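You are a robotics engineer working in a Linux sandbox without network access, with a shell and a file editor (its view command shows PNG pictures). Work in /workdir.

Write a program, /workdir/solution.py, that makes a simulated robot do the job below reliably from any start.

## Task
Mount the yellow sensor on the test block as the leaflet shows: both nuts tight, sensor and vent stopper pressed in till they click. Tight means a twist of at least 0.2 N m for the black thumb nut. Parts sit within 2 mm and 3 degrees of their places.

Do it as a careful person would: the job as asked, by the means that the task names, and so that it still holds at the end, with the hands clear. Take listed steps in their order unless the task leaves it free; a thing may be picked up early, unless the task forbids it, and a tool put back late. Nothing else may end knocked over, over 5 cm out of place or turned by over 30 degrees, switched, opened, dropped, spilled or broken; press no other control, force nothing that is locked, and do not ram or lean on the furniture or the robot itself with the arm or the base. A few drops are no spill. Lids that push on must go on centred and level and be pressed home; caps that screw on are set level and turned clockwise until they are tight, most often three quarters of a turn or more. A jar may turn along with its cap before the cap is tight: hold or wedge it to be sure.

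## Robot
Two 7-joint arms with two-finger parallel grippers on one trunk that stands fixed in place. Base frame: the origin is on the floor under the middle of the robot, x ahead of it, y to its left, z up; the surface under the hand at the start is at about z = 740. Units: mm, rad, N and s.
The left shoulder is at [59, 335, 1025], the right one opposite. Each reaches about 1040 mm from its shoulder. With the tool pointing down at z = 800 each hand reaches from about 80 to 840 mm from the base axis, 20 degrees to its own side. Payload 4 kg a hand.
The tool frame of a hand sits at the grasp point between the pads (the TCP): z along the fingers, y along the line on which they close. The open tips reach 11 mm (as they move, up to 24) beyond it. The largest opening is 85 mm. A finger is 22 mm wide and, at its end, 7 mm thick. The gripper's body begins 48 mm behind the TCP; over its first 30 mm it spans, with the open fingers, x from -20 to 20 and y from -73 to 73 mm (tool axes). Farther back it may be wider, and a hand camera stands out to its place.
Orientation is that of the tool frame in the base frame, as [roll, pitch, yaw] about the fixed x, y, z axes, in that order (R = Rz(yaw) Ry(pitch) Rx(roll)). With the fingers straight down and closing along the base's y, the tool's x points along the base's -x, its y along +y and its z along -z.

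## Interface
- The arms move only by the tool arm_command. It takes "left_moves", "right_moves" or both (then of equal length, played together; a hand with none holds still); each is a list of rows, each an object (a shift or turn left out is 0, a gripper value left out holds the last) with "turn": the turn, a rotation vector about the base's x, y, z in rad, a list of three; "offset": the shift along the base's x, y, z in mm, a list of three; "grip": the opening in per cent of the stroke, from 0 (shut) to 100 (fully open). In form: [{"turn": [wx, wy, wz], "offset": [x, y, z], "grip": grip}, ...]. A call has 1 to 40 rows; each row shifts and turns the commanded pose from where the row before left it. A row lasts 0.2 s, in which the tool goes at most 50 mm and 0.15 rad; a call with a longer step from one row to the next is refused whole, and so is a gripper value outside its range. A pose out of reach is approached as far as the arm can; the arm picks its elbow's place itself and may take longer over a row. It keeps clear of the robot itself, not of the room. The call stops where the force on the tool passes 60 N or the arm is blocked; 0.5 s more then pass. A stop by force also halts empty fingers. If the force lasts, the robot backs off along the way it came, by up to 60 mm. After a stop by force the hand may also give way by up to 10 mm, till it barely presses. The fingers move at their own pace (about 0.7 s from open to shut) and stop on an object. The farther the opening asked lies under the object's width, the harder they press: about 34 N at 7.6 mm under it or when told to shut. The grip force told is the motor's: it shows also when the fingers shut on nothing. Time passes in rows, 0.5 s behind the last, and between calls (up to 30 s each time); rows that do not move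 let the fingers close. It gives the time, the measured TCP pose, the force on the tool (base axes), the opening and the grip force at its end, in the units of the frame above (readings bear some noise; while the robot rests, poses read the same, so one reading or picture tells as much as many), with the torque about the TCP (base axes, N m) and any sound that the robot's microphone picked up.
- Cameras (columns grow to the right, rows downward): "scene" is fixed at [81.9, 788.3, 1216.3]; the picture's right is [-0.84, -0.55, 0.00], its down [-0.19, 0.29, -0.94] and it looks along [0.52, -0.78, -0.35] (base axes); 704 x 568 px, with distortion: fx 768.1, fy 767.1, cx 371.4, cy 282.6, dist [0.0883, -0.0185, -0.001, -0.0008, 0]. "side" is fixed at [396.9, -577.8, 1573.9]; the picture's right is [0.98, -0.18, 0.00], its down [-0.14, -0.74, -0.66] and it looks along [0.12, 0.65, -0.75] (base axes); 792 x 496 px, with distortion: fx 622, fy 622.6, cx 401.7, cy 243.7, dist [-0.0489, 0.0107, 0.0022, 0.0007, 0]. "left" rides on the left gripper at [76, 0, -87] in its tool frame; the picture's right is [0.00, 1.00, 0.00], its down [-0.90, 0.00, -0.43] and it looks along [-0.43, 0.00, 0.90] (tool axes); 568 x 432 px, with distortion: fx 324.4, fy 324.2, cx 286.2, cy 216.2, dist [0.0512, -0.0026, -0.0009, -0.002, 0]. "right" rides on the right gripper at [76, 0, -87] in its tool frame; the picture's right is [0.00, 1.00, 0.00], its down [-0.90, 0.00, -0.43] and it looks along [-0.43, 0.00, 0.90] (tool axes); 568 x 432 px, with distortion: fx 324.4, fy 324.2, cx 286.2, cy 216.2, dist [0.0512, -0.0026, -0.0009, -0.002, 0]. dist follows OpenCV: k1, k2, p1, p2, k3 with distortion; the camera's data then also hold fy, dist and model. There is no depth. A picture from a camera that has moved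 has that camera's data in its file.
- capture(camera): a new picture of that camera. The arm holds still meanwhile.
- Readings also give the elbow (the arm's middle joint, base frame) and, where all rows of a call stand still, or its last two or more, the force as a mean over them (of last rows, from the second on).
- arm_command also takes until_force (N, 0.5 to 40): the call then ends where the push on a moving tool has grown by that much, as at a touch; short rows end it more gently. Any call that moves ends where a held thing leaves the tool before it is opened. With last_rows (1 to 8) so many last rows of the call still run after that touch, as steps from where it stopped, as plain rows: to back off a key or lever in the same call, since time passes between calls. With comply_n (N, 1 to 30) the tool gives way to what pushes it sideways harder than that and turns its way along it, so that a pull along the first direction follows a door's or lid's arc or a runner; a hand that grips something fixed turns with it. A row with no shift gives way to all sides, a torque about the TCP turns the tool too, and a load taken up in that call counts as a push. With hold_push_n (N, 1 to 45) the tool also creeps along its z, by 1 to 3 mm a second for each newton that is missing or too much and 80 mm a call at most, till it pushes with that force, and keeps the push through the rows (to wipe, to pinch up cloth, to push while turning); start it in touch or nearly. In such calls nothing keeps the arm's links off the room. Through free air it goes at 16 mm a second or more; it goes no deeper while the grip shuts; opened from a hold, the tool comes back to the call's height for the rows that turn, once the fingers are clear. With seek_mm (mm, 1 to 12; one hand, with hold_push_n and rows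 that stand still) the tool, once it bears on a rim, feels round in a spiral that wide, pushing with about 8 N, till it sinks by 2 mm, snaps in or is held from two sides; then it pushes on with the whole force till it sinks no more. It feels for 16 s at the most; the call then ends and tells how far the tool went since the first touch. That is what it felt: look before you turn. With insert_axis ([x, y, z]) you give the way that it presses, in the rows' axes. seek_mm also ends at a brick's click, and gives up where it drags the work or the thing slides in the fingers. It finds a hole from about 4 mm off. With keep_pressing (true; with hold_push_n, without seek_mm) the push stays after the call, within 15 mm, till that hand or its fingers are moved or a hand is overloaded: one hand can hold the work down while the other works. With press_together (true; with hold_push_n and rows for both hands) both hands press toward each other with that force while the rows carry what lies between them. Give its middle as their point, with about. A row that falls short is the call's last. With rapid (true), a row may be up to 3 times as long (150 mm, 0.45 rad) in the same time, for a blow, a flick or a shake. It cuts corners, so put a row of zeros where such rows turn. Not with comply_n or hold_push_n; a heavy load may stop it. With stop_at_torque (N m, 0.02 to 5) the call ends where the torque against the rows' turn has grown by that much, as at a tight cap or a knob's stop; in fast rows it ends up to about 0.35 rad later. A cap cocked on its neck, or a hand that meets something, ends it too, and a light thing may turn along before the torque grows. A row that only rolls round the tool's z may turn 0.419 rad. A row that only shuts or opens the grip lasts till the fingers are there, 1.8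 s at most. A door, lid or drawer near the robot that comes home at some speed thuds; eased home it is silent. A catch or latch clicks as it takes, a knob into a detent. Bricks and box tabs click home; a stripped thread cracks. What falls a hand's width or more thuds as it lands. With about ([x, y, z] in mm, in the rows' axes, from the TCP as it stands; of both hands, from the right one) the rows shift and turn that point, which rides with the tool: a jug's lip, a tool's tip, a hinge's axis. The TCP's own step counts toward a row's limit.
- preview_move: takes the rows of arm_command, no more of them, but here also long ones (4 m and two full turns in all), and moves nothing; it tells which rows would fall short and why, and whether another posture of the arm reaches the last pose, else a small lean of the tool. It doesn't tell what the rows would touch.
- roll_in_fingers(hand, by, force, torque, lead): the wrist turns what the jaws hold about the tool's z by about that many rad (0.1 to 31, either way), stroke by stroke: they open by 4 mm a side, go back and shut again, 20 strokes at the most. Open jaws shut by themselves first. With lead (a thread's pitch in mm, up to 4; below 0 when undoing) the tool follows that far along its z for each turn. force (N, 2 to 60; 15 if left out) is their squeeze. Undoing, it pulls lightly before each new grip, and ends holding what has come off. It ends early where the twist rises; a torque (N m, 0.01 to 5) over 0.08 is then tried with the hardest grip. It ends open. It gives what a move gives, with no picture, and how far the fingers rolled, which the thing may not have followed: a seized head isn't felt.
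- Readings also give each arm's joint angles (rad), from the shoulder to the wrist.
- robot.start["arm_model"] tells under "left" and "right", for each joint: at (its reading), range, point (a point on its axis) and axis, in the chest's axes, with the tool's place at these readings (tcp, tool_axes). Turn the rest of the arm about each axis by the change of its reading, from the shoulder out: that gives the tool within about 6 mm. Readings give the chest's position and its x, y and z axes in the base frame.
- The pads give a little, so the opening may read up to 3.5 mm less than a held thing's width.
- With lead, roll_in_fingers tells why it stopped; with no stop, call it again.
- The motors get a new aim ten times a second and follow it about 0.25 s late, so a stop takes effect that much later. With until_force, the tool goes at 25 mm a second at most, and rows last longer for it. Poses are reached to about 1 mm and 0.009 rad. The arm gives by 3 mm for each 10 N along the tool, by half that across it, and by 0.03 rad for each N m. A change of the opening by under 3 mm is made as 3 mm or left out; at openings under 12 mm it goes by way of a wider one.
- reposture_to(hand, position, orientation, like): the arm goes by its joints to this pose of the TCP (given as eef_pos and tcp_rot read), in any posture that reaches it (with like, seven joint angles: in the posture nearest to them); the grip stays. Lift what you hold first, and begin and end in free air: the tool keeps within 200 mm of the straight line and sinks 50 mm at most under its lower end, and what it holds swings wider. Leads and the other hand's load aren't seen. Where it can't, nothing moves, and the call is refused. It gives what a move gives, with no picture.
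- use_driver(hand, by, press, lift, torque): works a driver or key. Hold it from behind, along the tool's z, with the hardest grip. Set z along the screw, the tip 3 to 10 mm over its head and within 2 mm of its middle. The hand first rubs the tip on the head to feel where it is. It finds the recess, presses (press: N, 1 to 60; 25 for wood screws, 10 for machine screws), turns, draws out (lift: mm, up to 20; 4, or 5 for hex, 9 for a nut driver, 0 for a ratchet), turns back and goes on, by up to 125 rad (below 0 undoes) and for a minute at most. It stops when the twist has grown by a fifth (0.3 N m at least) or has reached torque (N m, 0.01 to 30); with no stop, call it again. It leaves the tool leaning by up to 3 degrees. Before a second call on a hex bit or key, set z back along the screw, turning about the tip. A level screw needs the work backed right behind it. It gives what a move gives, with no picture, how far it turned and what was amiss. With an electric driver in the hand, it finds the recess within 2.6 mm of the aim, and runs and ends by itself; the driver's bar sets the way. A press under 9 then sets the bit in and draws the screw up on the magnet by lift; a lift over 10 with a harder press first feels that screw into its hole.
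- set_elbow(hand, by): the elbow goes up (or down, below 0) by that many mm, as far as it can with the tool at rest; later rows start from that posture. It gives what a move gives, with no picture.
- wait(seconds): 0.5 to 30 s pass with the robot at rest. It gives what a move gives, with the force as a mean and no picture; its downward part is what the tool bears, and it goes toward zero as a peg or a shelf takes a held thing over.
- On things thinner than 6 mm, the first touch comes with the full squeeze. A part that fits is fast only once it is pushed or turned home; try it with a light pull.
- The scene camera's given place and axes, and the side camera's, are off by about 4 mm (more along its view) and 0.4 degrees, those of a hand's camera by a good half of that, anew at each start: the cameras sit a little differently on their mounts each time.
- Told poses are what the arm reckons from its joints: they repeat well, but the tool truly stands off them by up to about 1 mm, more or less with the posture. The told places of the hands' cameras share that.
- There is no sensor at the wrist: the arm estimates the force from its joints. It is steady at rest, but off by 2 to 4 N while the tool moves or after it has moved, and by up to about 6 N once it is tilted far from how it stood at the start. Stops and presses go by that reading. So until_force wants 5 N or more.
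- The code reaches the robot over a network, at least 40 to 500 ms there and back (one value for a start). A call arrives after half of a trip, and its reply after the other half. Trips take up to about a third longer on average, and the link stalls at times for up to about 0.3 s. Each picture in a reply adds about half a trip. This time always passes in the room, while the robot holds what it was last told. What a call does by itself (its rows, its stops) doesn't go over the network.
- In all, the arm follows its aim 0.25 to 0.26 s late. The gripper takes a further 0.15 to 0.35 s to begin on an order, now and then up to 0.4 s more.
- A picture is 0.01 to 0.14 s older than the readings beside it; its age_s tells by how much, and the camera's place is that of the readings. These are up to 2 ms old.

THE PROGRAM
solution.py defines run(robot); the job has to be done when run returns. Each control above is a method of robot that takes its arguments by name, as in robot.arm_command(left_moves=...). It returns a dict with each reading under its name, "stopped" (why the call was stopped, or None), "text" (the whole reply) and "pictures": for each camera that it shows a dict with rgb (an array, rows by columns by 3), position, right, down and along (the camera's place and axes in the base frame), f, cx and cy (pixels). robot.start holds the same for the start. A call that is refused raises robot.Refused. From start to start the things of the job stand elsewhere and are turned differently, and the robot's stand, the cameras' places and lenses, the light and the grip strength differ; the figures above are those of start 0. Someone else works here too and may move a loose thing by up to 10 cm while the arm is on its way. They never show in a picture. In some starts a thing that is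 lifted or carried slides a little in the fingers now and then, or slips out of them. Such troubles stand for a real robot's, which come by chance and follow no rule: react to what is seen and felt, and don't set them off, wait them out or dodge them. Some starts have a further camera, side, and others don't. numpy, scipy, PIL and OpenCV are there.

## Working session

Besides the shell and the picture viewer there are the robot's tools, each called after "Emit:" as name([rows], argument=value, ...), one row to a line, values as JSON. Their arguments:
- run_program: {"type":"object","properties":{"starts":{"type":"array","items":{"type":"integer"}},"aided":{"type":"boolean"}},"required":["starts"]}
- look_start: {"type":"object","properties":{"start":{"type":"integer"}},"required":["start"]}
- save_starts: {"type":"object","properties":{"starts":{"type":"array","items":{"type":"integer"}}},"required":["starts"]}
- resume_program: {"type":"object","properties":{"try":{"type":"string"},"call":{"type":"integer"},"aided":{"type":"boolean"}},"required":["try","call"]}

Start 0 reads:
time_s: 0.0
left_eef_pos: [490.2, 234.7, 1059.3]
left_tcp_rot: [-3.142, 0.002, -3.142]
left_contact_force: [0.0, 0.0, 0.0]
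left_wrist_torque: [0.0, 0.0, 0.0]
left_width: 85.1
left_grasp_force: 0.0
left_joint angles: [-0.15, 0.367, -0.538, 1.419, 0.187, 1.405, 2.754]
left_elbow: [204.8, 357.8, 1419.0]
right_eef_pos: [425.7, -171.9, 1103.2]
right_tcp_rot: [-3.142, 0.0, -3.138]
right_contact_force: [0.0, 0.0, 0.0]
right_wrist_torque: [0.0, 0.0, 0.0]
right_width: 85.1
right_grasp_force: 0.1
right_joint angles: [-0.197, 0.295, -0.831, 1.426, 0.218, 1.515, 2.522]
right_elbow: [174.2, -360.0, 1429.1]
chest position: [-0.1, -0.1, 1024.7]
chest axes: [[1.0, 0.0004, 0.0], [-0.0004, 1.0, 0.0], [0.0, 0.0, 1.0]]
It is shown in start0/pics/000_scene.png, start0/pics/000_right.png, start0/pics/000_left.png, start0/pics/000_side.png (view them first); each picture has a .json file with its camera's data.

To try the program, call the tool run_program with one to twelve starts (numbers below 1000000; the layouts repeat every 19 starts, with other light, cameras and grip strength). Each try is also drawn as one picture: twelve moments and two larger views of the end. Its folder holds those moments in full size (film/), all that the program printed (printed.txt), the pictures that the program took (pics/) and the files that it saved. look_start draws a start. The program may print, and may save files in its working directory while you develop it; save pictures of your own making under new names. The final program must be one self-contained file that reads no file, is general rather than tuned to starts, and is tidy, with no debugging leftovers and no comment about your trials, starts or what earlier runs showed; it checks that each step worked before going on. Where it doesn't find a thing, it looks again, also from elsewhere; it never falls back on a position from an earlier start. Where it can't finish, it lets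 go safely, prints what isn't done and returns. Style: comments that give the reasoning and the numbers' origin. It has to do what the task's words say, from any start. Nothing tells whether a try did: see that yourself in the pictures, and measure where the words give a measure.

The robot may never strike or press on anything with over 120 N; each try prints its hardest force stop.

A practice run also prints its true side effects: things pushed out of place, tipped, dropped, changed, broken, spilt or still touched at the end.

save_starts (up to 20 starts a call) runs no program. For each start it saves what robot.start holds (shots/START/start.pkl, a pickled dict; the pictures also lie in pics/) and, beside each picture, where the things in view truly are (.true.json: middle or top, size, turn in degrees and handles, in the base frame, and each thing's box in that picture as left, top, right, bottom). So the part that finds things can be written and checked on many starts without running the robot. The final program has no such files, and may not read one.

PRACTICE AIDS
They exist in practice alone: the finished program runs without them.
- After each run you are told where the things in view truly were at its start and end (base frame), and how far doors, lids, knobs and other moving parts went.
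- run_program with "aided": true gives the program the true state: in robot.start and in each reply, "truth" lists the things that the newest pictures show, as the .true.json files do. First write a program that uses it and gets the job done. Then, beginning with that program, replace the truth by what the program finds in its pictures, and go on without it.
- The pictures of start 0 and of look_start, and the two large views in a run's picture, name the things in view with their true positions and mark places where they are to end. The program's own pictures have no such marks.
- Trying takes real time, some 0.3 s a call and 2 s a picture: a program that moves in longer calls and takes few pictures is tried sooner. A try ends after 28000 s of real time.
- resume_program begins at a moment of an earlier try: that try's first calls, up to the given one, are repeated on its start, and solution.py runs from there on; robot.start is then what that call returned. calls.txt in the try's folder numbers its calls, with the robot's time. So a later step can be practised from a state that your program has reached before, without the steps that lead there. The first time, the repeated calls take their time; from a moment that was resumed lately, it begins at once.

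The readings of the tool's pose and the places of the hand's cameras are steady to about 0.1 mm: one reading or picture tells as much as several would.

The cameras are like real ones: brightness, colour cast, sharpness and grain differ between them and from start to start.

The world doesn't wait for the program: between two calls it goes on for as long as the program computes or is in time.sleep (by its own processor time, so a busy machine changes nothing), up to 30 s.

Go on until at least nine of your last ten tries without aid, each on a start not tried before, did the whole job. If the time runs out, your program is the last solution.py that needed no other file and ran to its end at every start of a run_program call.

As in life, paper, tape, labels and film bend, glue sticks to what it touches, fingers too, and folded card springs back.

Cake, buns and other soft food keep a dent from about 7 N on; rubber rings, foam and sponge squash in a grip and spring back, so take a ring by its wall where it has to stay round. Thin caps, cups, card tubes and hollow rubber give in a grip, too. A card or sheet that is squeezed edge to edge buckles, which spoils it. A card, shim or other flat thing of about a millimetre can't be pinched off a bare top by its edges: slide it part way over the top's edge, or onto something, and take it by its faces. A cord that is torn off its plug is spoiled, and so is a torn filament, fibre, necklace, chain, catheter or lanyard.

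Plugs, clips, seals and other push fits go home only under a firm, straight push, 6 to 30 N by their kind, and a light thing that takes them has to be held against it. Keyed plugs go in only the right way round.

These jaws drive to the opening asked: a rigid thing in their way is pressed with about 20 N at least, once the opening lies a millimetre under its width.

```bash
cd /workdir; ls -laR . | head -100; nproc; free -g; python3 -c "import cv2, scipy, numpy; print(cv2.__version__, scipy.__version__, numpy.__version__)"
```

```text
.:
total 16
drwxr-xr-x  4 agent agent 4096 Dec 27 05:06 .
drwxr-xr-x 22 root  root  4096 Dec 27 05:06 ..
drwxr-xr-x  2 agent agent 4096 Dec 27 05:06 pics
drwxr-xr-x  3 agent agent 4096 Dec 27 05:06 start0

./pics:
total 8
drwxr-xr-x 2 agent agent 4096 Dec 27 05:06 .
drwxr-xr-x 4 agent agent 4096 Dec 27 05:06 ..

./start0:
total 12
drwxr-xr-x 3 agent agent 4096 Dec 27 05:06 .
drwxr-xr-x 4 agent agent 4096 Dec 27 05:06 ..
drwxr-xr-x 2 agent agent 4096 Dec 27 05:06 pics

./start0/pics:
total 1732
drwxr-xr-x 2 agent agent   4096 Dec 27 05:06 .
drwxr-xr-x 3 agent agent   4096 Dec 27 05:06 ..
-rw-r--r-- 1 agent agent    272 Jan  1  1970 000_left.json
-rw-r--r-- 1 agent agent 251791 Jan  1  1970 000_left.png
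-rw-r--r-- 1 agent agent    273 Jan  1  1970 000_right.json
-rw-r--r-- 1 agent agent 323806 Jan  1  1970 000_right.png
-rw-r--r-- 1 agent agent    275 Jan  1  1970 000_scene.json
-rw-r--r-- 1 agent agent 579535 Jan  1  1970 000_scene.png
-rw-r--r-- 1 agent agent    274 Jan  1  1970 000_side.json
-rw-r--r-- 1 agent agent 585134 Jan  1  1970 000_side.png
2
               total        used        free      shared  buff/cache   available
Mem:               3           0           3           0           0           3
Swap:              0           0           0
4.12.0 1.16.1 2.3.5
```

View /workdir/start0/pics/000_scene.png

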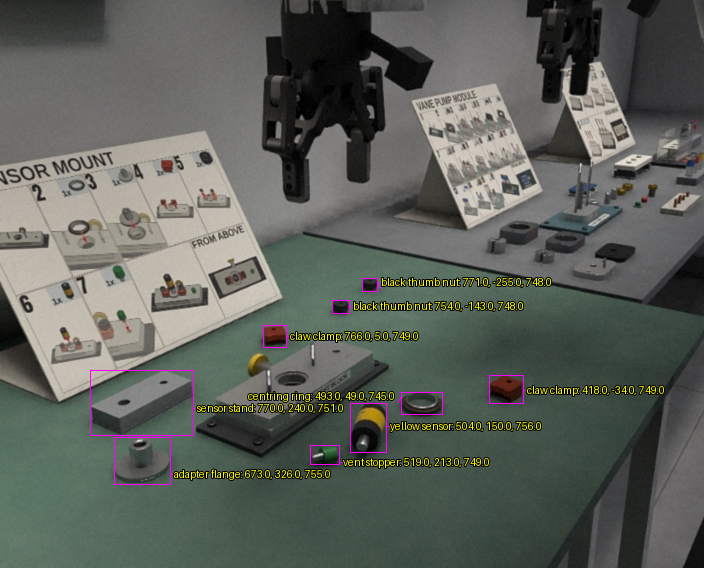

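View /workdir/start0/pics/000_right.png

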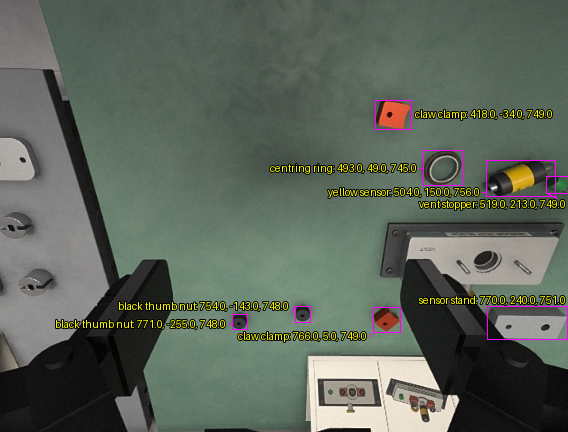

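View /workdir/start0/pics/000_left.png

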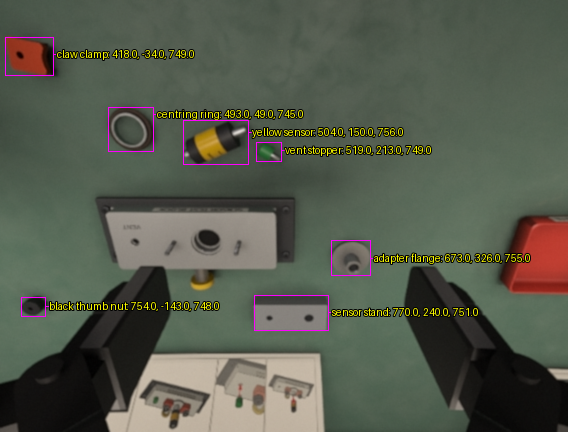

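View /workdir/start0/pics/000_side.png

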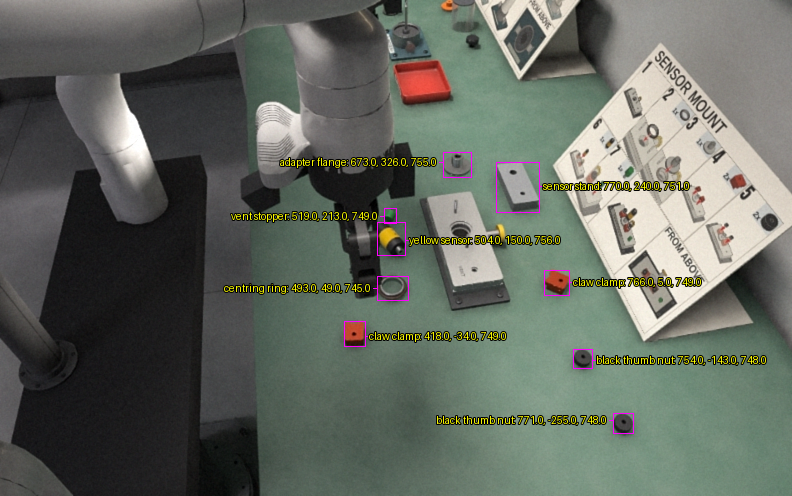

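Emit:
save_starts(starts=[0,1,2,3,4,5,6,7,8,9,10,11,12,13,14,15,16,17,18])

```text
shots/0: start.pkl, pics/000_scene.true.json, pics/000_right.true.json, pics/000_left.true.json, pics/000_side.true.json
shots/1: start.pkl, pics/000_scene.true.json, pics/000_right.true.json, pics/000_left.true.json, pics/000_side.true.json
shots/2: start.pkl, pics/000_scene.true.json, pics/000_right.true.json, pics/000_left.true.json, pics/000_side.true.json
shots/3: start.pkl, pics/000_scene.true.json, pics/000_right.true.json, pics/000_left.true.json, pics/000_side.true.json
shots/4: start.pkl, pics/000_scene.true.json, pics/000_right.true.json, pics/000_left.true.json, pics/000_side.true.json
shots/5: start.pkl, pics/000_scene.true.json, pics/000_right.true.json, pics/000_left.true.json, pics/000_side.true.json
shots/6: start.pkl, pics/000_scene.true.json, pics/000_right.true.json, pics/000_left.true.json, pics/000_side.true.json
shots/7: start.pkl, pics/000_scene.true.json, pics/000_right.true.json, pics/000_left.true.json, pics/000_side.true.json
shots/8: start.pkl, pics/000_scene.true.json, pics/000_right.true.json, pics/000_left.true.json, pics/000_side.true.json
shots/9: start.pkl, pics/000_scene.true.json, pics/000_right.true.json, pics/000_left.true.json, pics/000_side.true.json
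shots/10: start.pkl, pics/000_scene.true.json, pics/000_right.true.json, pics/000_left.true.json, pics/000_side.true.json
shots/11: start.pkl, pics/000_scene.true.json, pics/000_right.true.json, pics/000_left.true.json, pics/000_side.true.json
shots/12: start.pkl, pics/000_scene.true.json, pics/000_right.true.json, pics/000_left.true.json, pics/000_side.true.json
shots/13: start.pkl, pics/000_scene.true.json, pics/000_right.true.json, pics/000_left.true.json, pics/000_side.true.json
shots/14: start.pkl, pics/000_scene.true.json, pics/000_right.true.json, pics/000_left.true.json, pics/000_side.true.json
shots/15: start.pkl, pics/000_scene.true.json, pics/000_right.true.json, pics/000_left.true.json, pics/000_side.true.json
shots/16: start.pkl, pics/000_scene.true.json, pics/000_right.true.json, pics/000_left.true.json, pics/000_side.true.json
shots/17: start.pkl, pics/000_scene.true.json, pics/000_right.true.json, pics/000_left.true.json, pics/000_side.true.json
shots/18: start.pkl, pics/000_scene.true.json, pics/000_right.true.json, pics/000_left.true.json, pics/000_side.true.json
```

```bash
cd /workdir; cat start0/pics/*.json; ls -R shots | head -40
```

```text
{"position": [415.2, 234.9, 1147.4], "right": [0.0002, 1.0, 0.0005], "down": [0.9025, -0.0004, 0.4306], "along": [0.4306, 0.0003, -0.9025], "f": 324.4, "cx": 286.2, "cy": 216.2, "fy": 324.2, "dist": [0.0512, -0.0026, -0.0009, -0.002, 0], "model": "radial", "age_s": 0.088}{"position": [350.3, -172.8, 1190.5], "right": [-0.0029, 1.0, 0.0011], "down": [0.9029, 0.0022, 0.4298], "along": [0.4298, 0.0023, -0.9029], "f": 324.4, "cx": 286.2, "cy": 216.2, "fy": 324.2, "dist": [0.0512, -0.0026, -0.0009, -0.002, 0], "model": "radial", "age_s": 0.069}{"position": [81.9, 788.3, 1216.3], "right": [-0.8355, -0.5494, 0.0], "down":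 [-0.1908, 0.2902, -0.9378], "along": [0.5152, -0.7835, -0.3473], "f": 768.1, "cx": 371.4, "cy": 282.6, "fy": 767.1, "dist": [0.0883, -0.0185, -0.001, -0.0008, 0], "model": "radial", "age_s": 0.097}{"position": [396.9, -577.8, 1573.9], "right": [0.9836, -0.1802, 0.0], "down": [-0.1353, -0.7387, -0.6604], "along": [0.119, 0.6496, -0.7509], "f": 622.0, "cx": 401.7, "cy": 243.7, "fy": 622.6, "dist": [-0.0489, 0.0107, 0.0022, 0.0007, 0], "model": "radial", "age_s": 0.075}shots:
0
1
10
11
12
13
14
15
16
17
18
2
3
4
5
6
7
8
9

shots/0:
pics
start.pkl

shots/0/pics:
000_left.json
000_left.png
000_left.true.json
000_right.json
000_right.png
000_right.true.json
000_scene.json
000_scene.png
000_scene.true.json
000_side.json
000_side.png
000_side.true.json

shots/1:
```

```bash
cd /workdir; cat shots/0/pics/000_side.true.json; echo; python3 -c "
import pickle
s=pickle.load(open('shots/0/start.pkl','rb'))
for k,v in s.items():
    if k=='pictures':
        for c,p in v.items(): print(c,{a:(b if a!='rgb' else b.shape) for a,b in p.items()})
    else: print(k,v)
"
```

```text
{"time_s": 0.0, "things": [{"name": "centring ring", "centre": [493.0, 49.0, 745.0], "size": [51.0, 49.0, 10.0], "yaw": -60.0, "tilt": 0, "foot_top_z": [740.0, 750.0], "box": [377, 276, 408, 300]}, {"name": "adapter flange", "centre": [673.0, 326.0, 755.0], "size": [55.0, 55.0, 30.0], "yaw": -147.0, "tilt": 0, "foot_top_z": [740.0, 770.0], "box": [443, 152, 471, 177]}, {"name": "claw clamp", "centre": [418.0, -34.0, 749.0], "size": [34.0, 30.0, 18.0], "yaw": -99.0, "tilt": 0, "foot_top_z": [740.0, 758.0], "box": [344, 321, 365, 346]}, {"name": "claw clamp", "centre": [766.0, 5.0, 749.0], "size": [34.0, 30.0, 18.0], "yaw": -40.0, "tilt": 0, "foot_top_z": [740.0, 758.0], "box": [544, 270, 569, 295]}, {"name": "black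 thumb nut", "centre": [754.0, -143.0, 748.0], "size": [26.0, 25.0, 16.0], "yaw": 97.0, "tilt": 0, "foot_top_z": [740.0, 756.0], "box": [573, 349, 592, 368]}, {"name": "black thumb nut", "centre": [771.0, -255.0, 748.0], "size": [26.0, 25.0, 16.0], "yaw": -82.0, "tilt": 0, "foot_top_z": [740.0, 756.0], "box": [613, 413, 633, 433]}, {"name": "yellow sensor", "centre": [504.0, 150.0, 756.0], "size": [32.0, 32.0, 80.0], "yaw": -67.0, "tilt": 90, "foot_top_z": [740.0, 772.0], "box": [377, 222, 405, 255]}, {"name": "vent stopper", "centre": [519.0, 213.0, 749.0], "size": [18.0, 18.0, 28.0], "yaw": -120.0, "tilt": 91, "foot_top_z": [740.0, 758.0], "box": [384, 208, 396, 223]}, {"name": "sensor stand", "centre": [770.0, 240.0, 751.0], "size": [110.0, 50.0, 22.0], "yaw": -90.0, "tilt": 0, "foot_top_z": [740.0, 762.0], "box": [496, 162, 539, 212]}]}
stopped None
text time_s: 0.0
left_eef_pos: [490.2, 234.7, 1059.3]
left_tcp_rot: [-3.142, 0.002, -3.142]
left_contact_force: [0.0, 0.0, 0.0]
left_wrist_torque: [0.0, 0.0, 0.0]
left_width: 85.1
left_grasp_force: 0.0
left_joint angles: [-0.15, 0.367, -0.538, 1.419, 0.187, 1.405, 2.754]
left_elbow: [204.8, 357.8, 1419.0]
right_eef_pos: [425.7, -171.9, 1103.2]
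right_tcp_rot: [-3.142, 0.0, -3.138]
right_contact_force: [0.0, 0.0, 0.0]
right_wrist_torque: [0.0, 0.0, 0.0]
right_width: 85.1
right_grasp_force: 0.1
right_joint angles: [-0.197, 0.295, -0.831, 1.426, 0.218, 1.515, 2.522]
right_elbow: [174.2, -360.0, 1429.1]
chest position: [-0.1, -0.1, 1024.7]
chest axes: [[1.0, 0.0004, 0.0], [-0.0004, 1.0, 0.0], [0.0, 0.0, 1.0]]
time_s 0.0
left_eef_pos [490.2, 234.7, 1059.3]
left_tcp_rot [-3.142, 0.002, -3.142]
left_contact_force [0.0, 0.0, 0.0]
left_wrist_torque [0.0, 0.0, 0.0]
left_width 85.1
left_grasp_force 0.0
left_joint angles [-0.15, 0.367, -0.538, 1.419, 0.187, 1.405, 2.754]
left_elbow [204.8, 357.8, 1419.0]
right_eef_pos [425.7, -171.9, 1103.2]
right_tcp_rot [-3.142, 0.0, -3.138]
right_contact_force [0.0, 0.0, 0.0]
right_wrist_torque [0.0, 0.0, 0.0]
right_width 85.1
right_grasp_force 0.1
right_joint angles [-0.197, 0.295, -0.831, 1.426, 0.218, 1.515, 2.522]
right_elbow [174.2, -360.0, 1429.1]
chest position [-0.1, -0.1, 1024.7]
chest axes [[1.0, 0.0004, 0.0], [-0.0004, 1.0, 0.0], [0.0, 0.0, 1.0]]
scene {'position': array([  81.9,  788.3, 1216.3]), 'right': array([-0.8355, -0.5494,  0.    ]), 'down': array([-0.1908,  0.2902, -0.9378]), 'along': array([ 0.5152, -0.7835, -0.3473]), 'f': 768.1, 'cx': 371.4, 'cy': 282.6, 'fy': 767.1, 'dist': array([ 0.0883, -0.0185, -0.001 , -0.0008,  0.    ]), 'model': 'radial', 'age_s': 0.097, 'rgb': (568, 704, 3)}
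right {'position': array([ 350.3, -172.8, 1190.5]), 'right': array([-0.0029,  1.    ,  0.0011]), 'down': array([0.9029, 0.0022, 0.4298]), 'along': array([ 0.4298,  0.0023, -0.9029]), 'f': 324.4, 'cx': 286.2, 'cy': 216.2, 'fy': 324.2, 'dist': array([ 0.0512, -0.0026, -0.0009, -0.002 ,  0.    ]), 'model': 'radial', 'age_s': 0.069, 'rgb': (432, 568, 3)}
left {'position': array([ 415.2,  234.9, 1147.4]), 'right': array([2.e-04, 1.e+00, 5.e-04]), 'down': array([ 9.025e-01, -4.000e-04,  4.306e-01]), 'along': array([ 4.306e-01,  3.000e-04, -9.025e-01]), 'f': 324.4, 'cx': 286.2, 'cy': 216.2, 'fy': 324.2, 'dist': array([ 0.0512, -0.0026, -0.0009, -0.002 ,  0.    ]), 'model': 'radial', 'age_s': 0.088, 'rgb': (432, 568, 3)}
side {'position': array([ 396.9, -577.8, 1573.9]), 'right': array([ 0.9836, -0.1802,  0.    ]), 'down': array([-0.1353, -0.7387, -0.6604]), 'along': array([ 0.119 ,  0.6496, -0.7509]), 'f': 622.0, 'cx': 401.7, 'cy': 243.7, 'fy': 622.6, 'dist': array([-0.0489,  0.0107,  0.0022,  0.0007,  0.    ]), 'model': 'radial', 'age_s': 0.075, 'rgb': (496, 792, 3)}
arm_model {'left': {'at': [-0.15097, 0.366, -0.53774, 1.41948, 0.18675, 1.40551, 2.75378], 'range': [[-3.05433, 3.05433], [-2.19911, 2.19911], [-3.05433, 3.05433], [0.03491, 2.53073], [-3.05433, 3.05433], [-2.04204, 2.04204], [-3.05433, 3.05433]], 'point': [[60.0, 330.0, -128.4], [59.2, 335.3, 0.0], [132.7, 352.9, 196.4], [204.9, 358.4, 394.1], [393.1, 274.7, 361.2], [489.8, 235.0, 344.0], [489.9, 234.7, 176.5]], 'axis': [[0.0, 0.0, -1.0], [-0.1504, 0.9886, 0.0], [0.3538, 0.0538, 0.9338], [0.3437, 0.921, -0.1833], [0.9133, -0.3732, -0.163], [0.3783, 0.9257, -0.0002], [0.0013, -0.0007, -1.0]], 'slides': [False, False, False, False, False, False, False], 'tcp': [490.1, 234.6, 34.5], 'tool_axes': [[-1.0, 0.0001, -0.0013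], [0.0001, 1.0, -0.0007], [0.0013, -0.0007, -1.0]]}, 'right': {'at': [-0.19809, 0.29566, -0.83043, 1.42506, 0.21747, 1.51495, 2.522], 'range': [[-3.05433, 3.05433], [-2.19911, 2.19911], [-3.05433, 3.05433], [0.03491, 2.53073], [-3.05433, 3.05433], [-2.04204, 2.04204], [-3.05433, 3.05433]], 'point': [[60.0, -330.0, -128.4], [58.9, -335.3, 0.0], [117.8, -353.6, 201.2], [174.3, -360.5, 403.9], [339.8, -234.1, 393.6], [425.7, -172.3, 387.8], [425.6, -172.2, 220.3]], 'axis': [[0.0, 0.0, 1.0], [0.1967, 0.9805, 0.0], [-0.2857, 0.0573, -0.9566], [-0.5597, 0.8003, 0.2151], [-0.8111, -0.5822, 0.0556], [-0.5831, 0.8124, -0.0003], [-0.0003, 0.0002, 1.0]], 'slides': [False, False, False, False, False, False, False], 'tcp': [425.7, -172.2, 78.3], 'tool_axes': [[-1.0, -0.0029, -0.0003], [-0.0029, 1.0, -0.0002], [0.0003, -0.0002, -1.0]]}}
```

```bash
cd /workdir; cat > show_starts.py <<'E'
import pickle, json, glob, numpy as np, cv2
for s in range(19):
    st=pickle.load(open(f'shots/{s}/start.pkl','rb'))
    th={}
    for f in glob.glob(f'shots/{s}/pics/*.true.json'):
        for t in json.load(open(f))['things']:
            th[(t['name'],tuple(t['centre']))]=t
    print('---',s, st['left_eef_pos'], st['right_eef_pos'], st['chest position'], list(st['pictures']))
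    for k,t in sorted(th.items()):
        print('   ',t['name'],t['centre'],t['size'],t['yaw'],t['tilt'],t['foot_top_z'], {a:b for a,b in t.items() if a not in('name','centre','size','yaw','tilt','foot_top_z','box')})
E
python3 show_starts.py
```

```text
--- 0 [490.2, 234.7, 1059.3] [425.7, -171.9, 1103.2] [-0.1, -0.1, 1024.7] ['scene', 'right', 'left', 'side']
    adapter flange [673.0, 326.0, 755.0] [55.0, 55.0, 30.0] -147.0 0 [740.0, 770.0] {}
    black thumb nut [754.0, -143.0, 748.0] [26.0, 25.0, 16.0] 97.0 0 [740.0, 756.0] {}
    black thumb nut [771.0, -255.0, 748.0] [26.0, 25.0, 16.0] -82.0 0 [740.0, 756.0] {}
    centring ring [493.0, 49.0, 745.0] [51.0, 49.0, 10.0] -60.0 0 [740.0, 750.0] {}
    claw clamp [418.0, -34.0, 749.0] [34.0, 30.0, 18.0] -99.0 0 [740.0, 758.0] {}
    claw clamp [766.0, 5.0, 749.0] [34.0, 30.0, 18.0] -40.0 0 [740.0, 758.0] {}
    sensor stand [770.0, 240.0, 751.0] [110.0, 50.0, 22.0] -90.0 0 [740.0, 762.0] {}
    vent stopper [519.0, 213.0, 749.0] [18.0, 18.0, 28.0] -120.0 91 [740.0, 758.0] {}
    yellow sensor [504.0, 150.0, 756.0] [32.0, 32.0, 80.0] -67.0 90 [740.0, 772.0] {}
--- 1 [479.7, 364.8, 1100.6] [446.1, -110.6, 1056.0] [-0.1, -0.1, 1024.7] ['scene', 'right', 'left', 'side']
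    adapter flange [521.0, 110.0, 755.0] [55.0, 55.0, 30.0] 71.0 0 [740.0, 770.0] {}
    black thumb nut [544.0, 19.0, 748.0] [26.0, 25.0, 16.0] 21.0 0 [740.0, 756.0] {}
    black thumb nut [704.0, -222.0, 748.0] [26.0, 25.0, 16.0] -175.0 0 [740.0, 756.0] {}
    centring ring [598.0, 299.0, 745.0] [51.0, 49.0, 10.0] 165.0 0 [740.0, 750.0] {}
    claw clamp [536.0, -226.0, 749.0] [34.0, 30.0, 18.0] -44.0 0 [740.0, 758.0] {}
    claw clamp [790.0, -56.0, 749.0] [34.0, 30.0, 18.0] 123.0 0 [740.0, 758.0] {}
    red scrap tray [660.0, 560.0, 754.0] [130.0, 110.0, 28.0] -90.0 0 [740.0, 768.0] {}
    vent stopper [674.0, 360.0, 749.0] [18.0, 18.0, 28.0] 86.0 91 [737.0, 761.0] {}
    yellow sensor [684.0, 323.0, 756.0] [32.0, 32.0, 80.0] 61.0 90 [737.0, 775.0] {}
--- 2 [438.2, 139.0, 1047.2] [536.3, -325.1, 1009.3] [-0.1, 0.0, 1024.8] ['scene', 'right', 'left', 'side']
    adapter flange [453.0, -29.0, 755.0] [55.0, 55.0, 30.0] -57.0 0 [740.0, 770.0] {}
    black thumb nut [604.0, -329.0, 748.0] [26.0, 25.0, 16.0] 143.0 0 [740.0, 756.0] {}
    black thumb nut [716.0, -164.0, 748.0] [26.0, 25.0, 16.0] 144.0 0 [740.0, 756.0] {}
    centring ring [724.0, -15.0, 745.0] [51.0, 49.0, 10.0] -35.0 0 [740.0, 750.0] {}
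    claw clamp [534.0, -284.0, 749.0] [34.0, 30.0, 18.0] 49.0 0 [740.0, 758.0] {}
    claw clamp [709.0, -98.0, 749.0] [34.0, 30.0, 18.0] -29.0 0 [740.0, 758.0] {}
    sensor stand [720.0, 90.0, 751.0] [110.0, 50.0, 22.0] -90.0 0 [740.0, 762.0] {}
    vent stopper [521.0, 266.0, 749.0] [18.0, 18.0, 28.0] -129.0 91 [740.0, 758.0] {}
    yellow sensor [620.0, 231.0, 756.0] [32.0, 32.0, 80.0] -82.0 90 [740.0, 772.0] {}
--- 3 [499.3, 379.6, 1012.0] [374.5, -29.0, 1021.7] [-0.1, 0.3, 1024.7] ['scene', 'right', 'left', 'side']
    adapter flange [386.0, 175.0, 755.0] [55.0, 55.0, 30.0] -159.0 0 [740.0, 770.0] {}
    black thumb nut [462.0, 58.0, 748.0] [26.0, 25.0, 16.0] 178.0 0 [740.0, 756.0] {}
    black thumb nut [656.0, -127.0, 748.0] [26.0, 25.0, 16.0] 30.0 0 [740.0, 756.0] {}
    centring ring [606.0, 397.0, 745.0] [51.0, 49.0, 10.0] 62.0 0 [740.0, 750.0] {}
    claw clamp [672.0, 48.0, 749.0] [34.0, 30.0, 18.0] -107.0 0 [740.0, 758.0] {}
    claw clamp [716.0, -115.0, 749.0] [34.0, 30.0, 18.0] -169.0 0 [740.0, 758.0] {}
    red scrap tray [610.0, 610.0, 754.0] [130.0, 110.0, 28.0] -90.0 0 [740.0, 768.0] {}
    sensor stand [720.0, 240.0, 751.0] [110.0, 50.0, 22.0] -90.0 0 [740.0, 762.0] {}
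    vent stopper [453.0, 357.0, 749.0] [18.0, 18.0, 28.0] -61.0 91 [740.0, 758.0] {}
    yellow sensor [605.0, 282.0, 756.0] [32.0, 32.0, 80.0] -169.0 90 [740.0, 772.0] {}
--- 4 [479.7, 256.7, 1060.0] [447.4, -105.6, 1076.1] [-0.0, 0.1, 1024.6] ['scene', 'right', 'left', 'side']
    adapter flange [699.0, 71.0, 755.0] [55.0, 55.0, 30.0] -57.0 0 [740.0, 770.0] {}
    black thumb nut [747.0, -40.0, 748.0] [26.0, 25.0, 16.0] -29.0 0 [740.0, 756.0] {}
    black thumb nut [767.0, -290.0, 748.0] [26.0, 25.0, 16.0] -98.0 0 [740.0, 756.0] {}
    centring ring [452.0, 69.0, 745.0] [51.0, 49.0, 10.0] 10.0 0 [740.0, 750.0] {}
    claw clamp [580.0, -109.0, 749.0] [34.0, 30.0, 18.0] -29.0 0 [740.0, 758.0] {}
    claw clamp [775.0, 92.0, 749.0] [34.0, 30.0, 18.0] 89.0 0 [740.0, 758.0] {}
    sensor stand [720.0, 190.0, 751.0] [110.0, 50.0, 22.0] -90.0 0 [740.0, 762.0] {}
    vent stopper [761.0, 172.0, 749.0] [18.0, 18.0, 28.0] 103.0 91 [740.0, 758.0] {}
    yellow sensor [585.0, 336.0, 756.0] [32.0, 32.0, 80.0] 62.0 90 [740.0, 772.0] {}
--- 5 [462.4, 287.4, 1091.2] [503.4, -204.9, 1024.5] [-0.1, -0.1, 1024.8] ['scene', 'right', 'left', 'side']
    adapter flange [776.0, 19.0, 755.0] [55.0, 55.0, 30.0] -10.0 0 [740.0, 770.0] {}
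    black thumb nut [525.0, -162.0, 748.0] [26.0, 25.0, 16.0] -97.0 0 [740.0, 756.0] {}
    black thumb nut [624.0, -293.0, 748.0] [26.0, 25.0, 16.0] -17.0 0 [740.0, 756.0] {}
    centring ring [623.0, 203.0, 745.0] [51.0, 49.0, 10.0] -79.0 0 [740.0, 750.0] {}
    claw clamp [531.0, 32.0, 749.0] [34.0, 30.0, 18.0] 2.0 0 [740.0, 758.0] {}
    claw clamp [740.0, -73.0, 749.0] [34.0, 30.0, 18.0] -138.0 0 [740.0, 758.0] {}
    vent stopper [692.0, 284.0, 749.0] [18.0, 18.0, 28.0] -176.0 91 [740.0, 758.0] {}
    yellow sensor [785.0, 267.0, 756.0] [32.0, 32.0, 80.0] 168.0 90 [740.0, 772.0] {}
--- 6 [518.7, 162.6, 1020.7] [502.8, -206.8, 1059.0] [0.0, 0.0, 1024.8] ['scene', 'right', 'left', 'side']
    adapter flange [725.0, 244.0, 755.0] [55.0, 55.0, 30.0] -59.0 0 [740.0, 770.0] {}
    black thumb nut [511.0, -179.0, 748.0] [26.0, 25.0, 16.0] 112.0 0 [740.0, 756.0] {}
    black thumb nut [729.0, -215.0, 748.0] [26.0, 25.0, 16.0] 132.0 0 [740.0, 756.0] {}
    centring ring [520.0, 89.0, 745.0] [51.0, 49.0, 10.0] 36.0 0 [740.0, 750.0] {}
    claw clamp [737.0, -81.0, 749.0] [34.0, 30.0, 18.0] -116.0 0 [740.0, 758.0] {}
    claw clamp [766.0, -157.0, 749.0] [34.0, 30.0, 18.0] -99.0 0 [740.0, 758.0] {}
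    red scrap tray [660.0, 460.0, 754.0] [130.0, 110.0, 28.0] -90.0 0 [740.0, 768.0] {}
    sensor stand [770.0, 90.0, 751.0] [110.0, 50.0, 22.0] -90.0 0 [740.0, 762.0] {}
    vent stopper [766.0, 2.0, 749.0] [18.0, 18.0, 28.0] -83.0 91 [740.0, 758.0] {}
    yellow sensor [537.0, 167.0, 756.0] [32.0, 32.0, 80.0] 8.0 90 [740.0, 772.0] {}
--- 7 [434.4, 150.6, 1061.4] [474.7, -263.9, 1027.9] [-0.0, -0.0, 1024.8] ['scene', 'right', 'left', 'side']
    adapter flange [480.0, 67.0, 755.0] [55.0, 55.0, 30.0] -51.0 0 [740.0, 770.0] {}
    black thumb nut [621.0, -348.0, 748.0] [26.0, 25.0, 16.0] -4.0 0 [740.0, 756.0] {}
    black thumb nut [666.0, -169.0, 748.0] [26.0, 25.0, 16.0] 77.0 0 [740.0, 756.0] {}
    centring ring [590.0, 167.0, 745.0] [51.0, 49.0, 10.0] 175.0 0 [740.0, 750.0] {}
    claw clamp [378.0, -332.0, 749.0] [34.0, 30.0, 18.0] 10.0 0 [740.0, 758.0] {}
    claw clamp [431.0, -180.0, 749.0] [34.0, 30.0, 18.0] 63.0 0 [740.0, 758.0] {}
    red scrap tray [610.0, 360.0, 754.0] [130.0, 110.0, 28.0] -90.0 0 [740.0, 768.0] {}
    sensor stand [720.0, -10.0, 751.0] [110.0, 50.0, 22.0] -90.0 0 [740.0, 762.0] {}
    vent stopper [789.0, -98.0, 749.0] [18.0, 18.0, 28.0] -174.0 91 [740.0, 758.0] {}
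    yellow sensor [674.0, 98.0, 756.0] [32.0, 32.0, 80.0] -125.0 90 [740.0, 772.0] {}
--- 8 [516.6, 168.0, 1006.7] [468.5, -276.3, 1081.9] [-0.2, -0.2, 1024.9] ['scene', 'right', 'left', 'side']
    adapter flange [392.0, -75.0, 755.0] [55.0, 55.0, 30.0] 51.0 0 [740.0, 770.0] {}
    black thumb nut [698.0, -104.0, 748.0] [26.0, 25.0, 16.0] 37.0 0 [740.0, 756.0] {}
    black thumb nut [733.0, -263.0, 748.0] [26.0, 25.0, 16.0] 70.0 0 [740.0, 756.0] {}
    centring ring [633.0, 76.0, 745.0] [51.0, 49.0, 10.0] -32.0 0 [740.0, 750.0] {}
    claw clamp [586.0, -263.0, 749.0] [34.0, 30.0, 18.0] 163.0 0 [740.0, 758.0] {}
    claw clamp [633.0, -351.0, 749.0] [34.0, 30.0, 18.0] -137.0 0 [740.0, 758.0] {}
    red scrap tray [610.0, 410.0, 754.0] [130.0, 110.0, 28.0] -90.0 0 [740.0, 768.0] {}
    sensor stand [720.0, 40.0, 751.0] [110.0, 50.0, 22.0] -90.0 0 [740.0, 762.0] {}
    vent stopper [680.0, 182.0, 749.0] [18.0, 18.0, 28.0] -11.0 91 [740.0, 758.0] {}
    yellow sensor [538.0, 179.0, 756.0] [32.0, 32.0, 80.0] -121.0 90 [740.0, 772.0] {}
--- 9 [440.8, 130.7, 1096.7] [491.4, -231.0, 1066.2] [-0.0, -0.1, 1024.7] ['scene', 'right', 'left', 'side']
    adapter flange [745.0, -23.0, 755.0] [55.0, 55.0, 30.0] -127.0 0 [740.0, 770.0] {}
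    black thumb nut [684.0, -119.0, 748.0] [26.0, 25.0, 16.0] 122.0 0 [740.0, 756.0] {}
    black thumb nut [715.0, -188.0, 748.0] [26.0, 25.0, 16.0] 1.0 0 [740.0, 756.0] {}
    centring ring [434.0, 8.0, 745.0] [51.0, 49.0, 10.0] -13.0 0 [740.0, 750.0] {}
    claw clamp [481.0, -153.0, 749.0] [34.0, 30.0, 18.0] -120.0 0 [740.0, 758.0] {}
    claw clamp [594.0, -147.0, 749.0] [34.0, 30.0, 18.0] -4.0 0 [740.0, 758.0] {}
    sensor stand [720.0, 140.0, 751.0] [110.0, 50.0, 22.0] -90.0 0 [740.0, 762.0] {}
    vent stopper [461.0, 201.0, 749.0] [18.0, 18.0, 28.0] 49.0 91 [740.0, 758.0] {}
    yellow sensor [814.0, 275.0, 756.0] [32.0, 32.0, 80.0] -110.0 90 [740.0, 772.0] {}
--- 10 [403.5, 218.6, 1100.2] [449.5, -98.4, 1060.9] [-0.1, 0.0, 1024.7] ['scene', 'right', 'left', 'side']
    adapter flange [461.0, 231.0, 755.0] [55.0, 55.0, 30.0] -172.0 0 [740.0, 770.0] {}
    black thumb nut [451.0, 120.0, 748.0] [26.0, 25.0, 16.0] -122.0 0 [740.0, 756.0] {}
    black thumb nut [731.0, -153.0, 748.0] [26.0, 25.0, 16.0] -98.0 0 [740.0, 756.0] {}
    centring ring [434.0, -46.0, 745.0] [51.0, 49.0, 10.0] -161.0 0 [740.0, 750.0] {}
    claw clamp [454.0, 52.0, 749.0] [34.0, 30.0, 18.0] 65.0 0 [740.0, 758.0] {}
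    claw clamp [705.0, 90.0, 749.0] [34.0, 30.0, 18.0] 150.0 0 [740.0, 758.0] {}
    vent stopper [647.0, 160.0, 749.0] [18.0, 18.0, 28.0] -166.0 91 [740.0, 758.0] {}
    yellow sensor [574.0, 240.0, 756.0] [32.0, 32.0, 80.0] 74.0 90 [740.0, 772.0] {}
--- 11 [494.6, 225.0, 1049.9] [508.1, -193.5, 1011.2] [-0.0, 0.1, 1024.9] ['scene', 'right', 'left', 'side']
    adapter flange [533.0, 308.0, 755.0] [55.0, 55.0, 30.0] -131.0 0 [740.0, 770.0] {}
    black thumb nut [596.0, 193.0, 748.0] [26.0, 25.0, 16.0] 38.0 0 [740.0, 756.0] {}
    black thumb nut [707.0, -216.0, 748.0] [26.0, 25.0, 16.0] -127.0 0 [740.0, 756.0] {}
    centring ring [431.0, 70.0, 745.0] [51.0, 49.0, 10.0] 172.0 0 [740.0, 750.0] {}
    claw clamp [376.0, -128.0, 749.0] [34.0, 30.0, 18.0] 61.0 0 [740.0, 758.0] {}
    claw clamp [575.0, -195.0, 749.0] [34.0, 30.0, 18.0] -109.0 0 [740.0, 758.0] {}
    red scrap tray [610.0, 510.0, 754.0] [130.0, 110.0, 28.0] -90.0 0 [740.0, 768.0] {}
    sensor stand [720.0, 140.0, 751.0] [110.0, 50.0, 22.0] -90.0 0 [740.0, 762.0] {}
    vent stopper [714.0, 216.0, 749.0] [18.0, 18.0, 28.0] 133.0 91 [740.0, 758.0] {}
    yellow sensor [731.0, -49.0, 756.0] [32.0, 32.0, 80.0] -38.0 90 [740.0, 772.0] {}
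--- 12 [436.6, 324.3, 1081.1] [462.0, -583.6, 1044.2] [-0.0, -0.1, 1024.8] ['scene', 'right', 'left', 'side']
    adapter flange [518.0, 356.0, 755.0] [55.0, 55.0, 30.0] -83.0 0 [740.0, 770.0] {}
    black middle plate [430.0, -730.0, 745.0] [92.0, 58.0, 10.0] -90.0 0 [740.0, 750.0] {}
    black thumb nut [468.0, -61.0, 748.0] [26.0, 25.0, 16.0] -85.0 0 [740.0, 756.0] {}
    black thumb nut [593.0, -109.0, 748.0] [26.0, 25.0, 16.0] -7.0 0 [740.0, 756.0] {}
    centring ring [690.0, 370.0, 745.0] [51.0, 49.0, 10.0] -87.0 0 [740.0, 750.0] {}
    claw clamp [429.0, 22.0, 749.0] [34.0, 30.0, 18.0] -112.0 0 [740.0, 758.0] {}
    claw clamp [807.0, -198.0, 749.0] [34.0, 30.0, 18.0] 107.0 0 [740.0, 758.0] {}
    red scrap tray [610.0, 560.0, 754.0] [130.0, 110.0, 28.0] -90.0 0 [740.0, 768.0] {}
    silver end plate [430.0, -610.0, 755.0] [92.0, 58.0, 30.0] -90.0 0 [740.0, 770.0] {}
    thick stator [630.0, -730.0, 753.0] [92.0, 58.0, 26.0] -90.0 0 [740.0, 766.0] {}
    thin stator [530.0, -730.0, 749.0] [92.0, 58.0, 18.0] -90.0 0 [740.0, 758.0] {}
    vent stopper [658.0, -31.0, 749.0] [18.0, 18.0, 28.0] -95.0 91 [738.0, 759.0] {}
    yellow sensor [421.0, 229.0, 756.0] [32.0, 32.0, 80.0] 167.0 90 [734.0, 778.0] {}
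--- 13 [443.6, 120.6, 1054.0] [474.2, -266.1, 1006.5] [-0.0, -0.1, 1024.8] ['scene', 'right', 'left', 'side']
    adapter flange [592.0, 153.0, 755.0] [55.0, 55.0, 30.0] -120.0 0 [740.0, 770.0] {}
    black thumb nut [564.0, -246.0, 748.0] [26.0, 25.0, 16.0] 179.0 0 [740.0, 756.0] {}
    black thumb nut [712.0, -143.0, 748.0] [26.0, 25.0, 16.0] -58.0 0 [740.0, 756.0] {}
    centring ring [485.0, -38.0, 745.0] [51.0, 49.0, 10.0] -113.0 0 [740.0, 750.0] {}
    claw clamp [683.0, -302.0, 749.0] [34.0, 30.0, 18.0] -113.0 0 [740.0, 758.0] {}
    claw clamp [784.0, -278.0, 749.0] [34.0, 30.0, 18.0] 86.0 0 [740.0, 758.0] {}
    sensor stand [770.0, 90.0, 751.0] [110.0, 50.0, 22.0] -90.0 0 [740.0, 762.0] {}
    vent stopper [717.0, 1.0, 749.0] [18.0, 18.0, 28.0] 62.0 91 [740.0, 758.0] {}
    yellow sensor [663.0, 251.0, 756.0] [32.0, 32.0, 80.0] -74.0 90 [740.0, 772.0] {}
--- 14 [526.5, 135.3, 1029.7] [477.7, -258.6, 1018.6] [0.2, -0.1, 1024.9] ['scene', 'right', 'left', 'side']
    adapter flange [562.0, 121.0, 755.0] [55.0, 55.0, 30.0] 115.0 0 [740.0, 770.0] {}
    black thumb nut [473.0, -156.0, 748.0] [26.0, 25.0, 16.0] 112.0 0 [740.0, 756.0] {}
    black thumb nut [598.0, -332.0, 748.0] [26.0, 25.0, 16.0] 177.0 0 [740.0, 756.0] {}
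    centring ring [453.0, 97.0, 745.0] [51.0, 49.0, 10.0] 58.0 0 [740.0, 750.0] {}
    claw clamp [696.0, -91.0, 749.0] [34.0, 30.0, 18.0] -168.0 0 [740.0, 758.0] {}
    claw clamp [699.0, -272.0, 749.0] [34.0, 30.0, 18.0] 121.0 0 [740.0, 758.0] {}
    red scrap tray [610.0, 410.0, 754.0] [130.0, 110.0, 28.0] -90.0 0 [740.0, 768.0] {}
    sensor stand [720.0, 40.0, 751.0] [110.0, 50.0, 22.0] -90.0 0 [740.0, 762.0] {}
    vent stopper [713.0, 145.0, 749.0] [18.0, 18.0, 28.0] 142.0 91 [740.0, 758.0] {}
    yellow sensor [660.0, 241.0, 756.0] [32.0, 32.0, 80.0] 103.0 90 [740.0, 772.0] {}
--- 15 [401.3, 224.2, 1101.2] [455.2, -65.7, 1021.3] [-0.0, -0.1, 1024.8] ['scene', 'right', 'left', 'side']
    adapter flange [444.0, 201.0, 755.0] [55.0, 55.0, 30.0] -32.0 0 [740.0, 770.0] {}
    black thumb nut [484.0, 26.0, 748.0] [26.0, 25.0, 16.0] -23.0 0 [740.0, 756.0] {}
    black thumb nut [675.0, -62.0, 748.0] [26.0, 25.0, 16.0] 67.0 0 [740.0, 756.0] {}
    centring ring [647.0, 285.0, 745.0] [51.0, 49.0, 10.0] -179.0 0 [740.0, 750.0] {}
    claw clamp [538.0, -171.0, 749.0] [34.0, 30.0, 18.0] 142.0 0 [740.0, 758.0] {}
    claw clamp [665.0, -251.0, 749.0] [34.0, 30.0, 18.0] -63.0 0 [740.0, 758.0] {}
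    vent stopper [447.0, 95.0, 749.0] [18.0, 18.0, 28.0] -153.0 91 [740.0, 758.0] {}
    yellow sensor [507.0, 373.0, 756.0] [32.0, 32.0, 80.0] -66.0 90 [740.0, 772.0] {}
--- 16 [409.7, 208.6, 1089.0] [441.8, -126.8, 1109.1] [-0.2, -0.0, 1025.0] ['scene', 'right', 'left', 'side']
    adapter flange [687.0, 70.0, 755.0] [55.0, 55.0, 30.0] 89.0 0 [740.0, 770.0] {}
    black thumb nut [657.0, -214.0, 748.0] [26.0, 25.0, 16.0] -21.0 0 [740.0, 756.0] {}
    black thumb nut [678.0, -113.0, 748.0] [26.0, 25.0, 16.0] 174.0 0 [740.0, 756.0] {}
    centring ring [688.0, 396.0, 745.0] [51.0, 49.0, 10.0] -123.0 0 [740.0, 750.0] {}
    claw clamp [468.0, -232.0, 749.0] [34.0, 30.0, 18.0] 26.0 0 [740.0, 758.0] {}
    claw clamp [672.0, -293.0, 749.0] [34.0, 30.0, 18.0] -73.0 0 [740.0, 758.0] {}
    vent stopper [518.0, 174.0, 749.0] [18.0, 18.0, 28.0] -113.0 91 [740.0, 758.0] {}
    yellow sensor [376.0, 277.0, 756.0] [32.0, 32.0, 80.0] -17.0 90 [740.0, 772.0] {}
--- 17 [399.9, 226.2, 1105.5] [450.1, -91.1, 1060.9] [-0.1, -0.1, 1024.8] ['scene', 'right', 'left', 'side']
    adapter flange [798.0, 46.0, 755.0] [55.0, 55.0, 30.0] 118.0 0 [740.0, 770.0] {}
    black thumb nut [652.0, -218.0, 748.0] [26.0, 25.0, 16.0] -90.0 0 [740.0, 756.0] {}
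    black thumb nut [663.0, -116.0, 748.0] [26.0, 25.0, 16.0] 106.0 0 [740.0, 756.0] {}
    centring ring [593.0, 219.0, 745.0] [51.0, 49.0, 10.0] -100.0 0 [740.0, 750.0] {}
    claw clamp [604.0, -260.0, 749.0] [34.0, 30.0, 18.0] -78.0 0 [740.0, 758.0] {}
    claw clamp [739.0, 263.0, 749.0] [34.0, 30.0, 18.0] -173.0 0 [740.0, 758.0] {}
    vent stopper [610.0, 352.0, 749.0] [18.0, 18.0, 28.0] 44.0 91 [740.0, 758.0] {}
    yellow sensor [560.0, 2.0, 756.0] [32.0, 32.0, 80.0] -138.0 90 [740.0, 772.0] {}
--- 18 [420.0, 186.9, 1071.9] [436.6, -145.7, 1060.5] [0.1, -0.2, 1024.8] ['scene', 'right', 'left', 'side']
    adapter flange [628.0, 283.0, 755.0] [55.0, 55.0, 30.0] -115.0 0 [740.0, 770.0] {}
    black thumb nut [625.0, -139.0, 748.0] [26.0, 25.0, 16.0] 180.0 0 [740.0, 756.0] {}
    black thumb nut [736.0, -180.0, 748.0] [26.0, 25.0, 16.0] -61.0 0 [740.0, 756.0] {}
    centring ring [507.0, 184.0, 745.0] [51.0, 49.0, 10.0] -169.0 0 [740.0, 750.0] {}
    claw clamp [564.0, -190.0, 749.0] [34.0, 30.0, 18.0] 48.0 0 [740.0, 758.0] {}
    claw clamp [658.0, -223.0, 749.0] [34.0, 30.0, 18.0] -175.0 0 [740.0, 758.0] {}
    vent stopper [672.0, -97.0, 749.0] [18.0, 18.0, 28.0] 108.0 91 [740.0, 758.0] {}
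    yellow sensor [472.0, 69.0, 756.0] [32.0, 32.0, 80.0] 5.0 90 [740.0, 772.0] {}
```

```bash
cd /workdir; mkdir -p v; python3 -c "
import pickle, numpy as np, cv2
ims=[]
for s in range(19):
    st=pickle.load(open(f'shots/{s}/start.pkl','rb'))
    im=st['pictures']['scene']['rgb'][:,:,::-1].copy()
    print(s,{c:(p['rgb'].shape,p['f'],list(p['position'])) for c,p in st['pictures'].items() if c in('scene','left')})
    im=cv2.resize(im,(640,500))
    cv2.putText(im,str(s),(10,30),0,1,(0,255,255),2)
    ims.append(im)
ims.append(ims[0]*0)
for k in range(0,18,6):
    cv2.imwrite(f'v/scenes{k}.png',np.vstack([np.hstack(ims[k:k+3]),np.hstack(ims[k+3:k+6])]))
"
```

```text
0 {'scene': ((568, 704, 3), 768.1, [np.float64(81.9), np.float64(788.3), np.float64(1216.3)]), 'left': ((432, 568, 3), 324.4, [np.float64(415.2), np.float64(234.9), np.float64(1147.4)])}
1 {'scene': ((568, 704, 3), 768.2, [np.float64(57.6), np.float64(619.2), np.float64(1225.9)]), 'left': ((432, 568, 3), 324.4, [np.float64(404.6), np.float64(363.8), np.float64(1188.7)])}
2 {'scene': ((568, 704, 3), 660.6, [np.float64(296.4), np.float64(704.0), np.float64(1176.3)]), 'left': ((432, 568, 3), 324.4, [np.float64(362.1), np.float64(138.5), np.float64(1135.1)])}
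3 {'scene': ((568, 704, 3), 784.2, [np.float64(123.2), np.float64(-968.1), np.float64(1218.2)]), 'left': ((432, 568, 3), 324.4, [np.float64(423.1), np.float64(379.1), np.float64(1099.9)])}
4 {'scene': ((568, 704, 3), 784.2, [np.float64(30.5), np.float64(-698.9), np.float64(1197.1)]), 'left': ((432, 568, 3), 324.4, [np.float64(404.3), np.float64(257.6), np.float64(1148.1)])}
5 {'scene': ((568, 704, 3), 751.6, [np.float64(208.4), np.float64(-740.7), np.float64(1144.3)]), 'left': ((432, 568, 3), 324.4, [np.float64(386.4), np.float64(287.5), np.float64(1179.1)])}
6 {'scene': ((568, 704, 3), 709.5, [np.float64(422.7), np.float64(809.0), np.float64(1189.6)]), 'left': ((432, 568, 3), 324.4, [np.float64(442.8), np.float64(162.0), np.float64(1108.7)])}
7 {'scene': ((568, 704, 3), 605.3, [np.float64(298.8), np.float64(-920.6), np.float64(1060.1)]), 'left': ((432, 568, 3), 324.4, [np.float64(358.4), np.float64(151.2), np.float64(1149.1)])}
8 {'scene': ((568, 704, 3), 760.9, [np.float64(229.0), np.float64(-790.5), np.float64(1212.3)]), 'left': ((432, 568, 3), 324.4, [np.float64(441.5), np.float64(168.7), np.float64(1094.9)])}
9 {'scene': ((568, 704, 3), 614.8, [np.float64(186.9), np.float64(806.9), np.float64(1187.3)]), 'left': ((432, 568, 3), 324.4, [np.float64(365.8), np.float64(131.1), np.float64(1184.4)])}
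10 {'scene': ((568, 704, 3), 690.8, [np.float64(145.8), np.float64(807.8), np.float64(1055.6)]), 'left': ((432, 568, 3), 324.4, [np.float64(328.1), np.float64(218.3), np.float64(1187.9)])}
11 {'scene': ((568, 704, 3), 784.2, [np.float64(-17.3), np.float64(798.8), np.float64(1088.1)]), 'left': ((432, 568, 3), 324.4, [np.float64(419.7), np.float64(225.7), np.float64(1137.8)])}
12 {'scene': ((568, 704, 3), 770.6, [np.float64(-126.0), np.float64(-852.4), np.float64(1079.0)]), 'left': ((432, 568, 3), 324.4, [np.float64(361.1), np.float64(323.3), np.float64(1169.1)])}
13 {'scene': ((568, 704, 3), 784.2, [np.float64(238.0), np.float64(737.8), np.float64(1247.9)]), 'left': ((432, 568, 3), 324.4, [np.float64(368.8), np.float64(120.4), np.float64(1142.1)])}
14 {'scene': ((568, 704, 3), 760.0, [np.float64(241.2), np.float64(741.8), np.float64(1256.4)]), 'left': ((432, 568, 3), 324.4, [np.float64(450.6), np.float64(136.0), np.float64(1117.8)])}
15 {'scene': ((568, 704, 3), 681.5, [np.float64(254.8), np.float64(838.3), np.float64(1240.8)]), 'left': ((432, 568, 3), 324.4, [np.float64(325.2), np.float64(225.0), np.float64(1189.2)])}
16 {'scene': ((568, 704, 3), 621.1, [np.float64(171.5), np.float64(862.5), np.float64(1256.7)]), 'left': ((432, 568, 3), 324.4, [np.float64(333.0), np.float64(208.7), np.float64(1176.7)])}
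17 {'scene': ((568, 704, 3), 654.8, [np.float64(334.3), np.float64(-661.5), np.float64(1261.6)]), 'left': ((432, 568, 3), 324.4, [np.float64(323.6), np.float64(226.2), np.float64(1193.3)])}
18 {'scene': ((568, 704, 3), 784.2, [np.float64(93.5), np.float64(1149.0), np.float64(1236.2)]), 'left': ((432, 568, 3), 324.4, [np.float64(343.2), np.float64(187.6), np.float64(1159.9)])}
```

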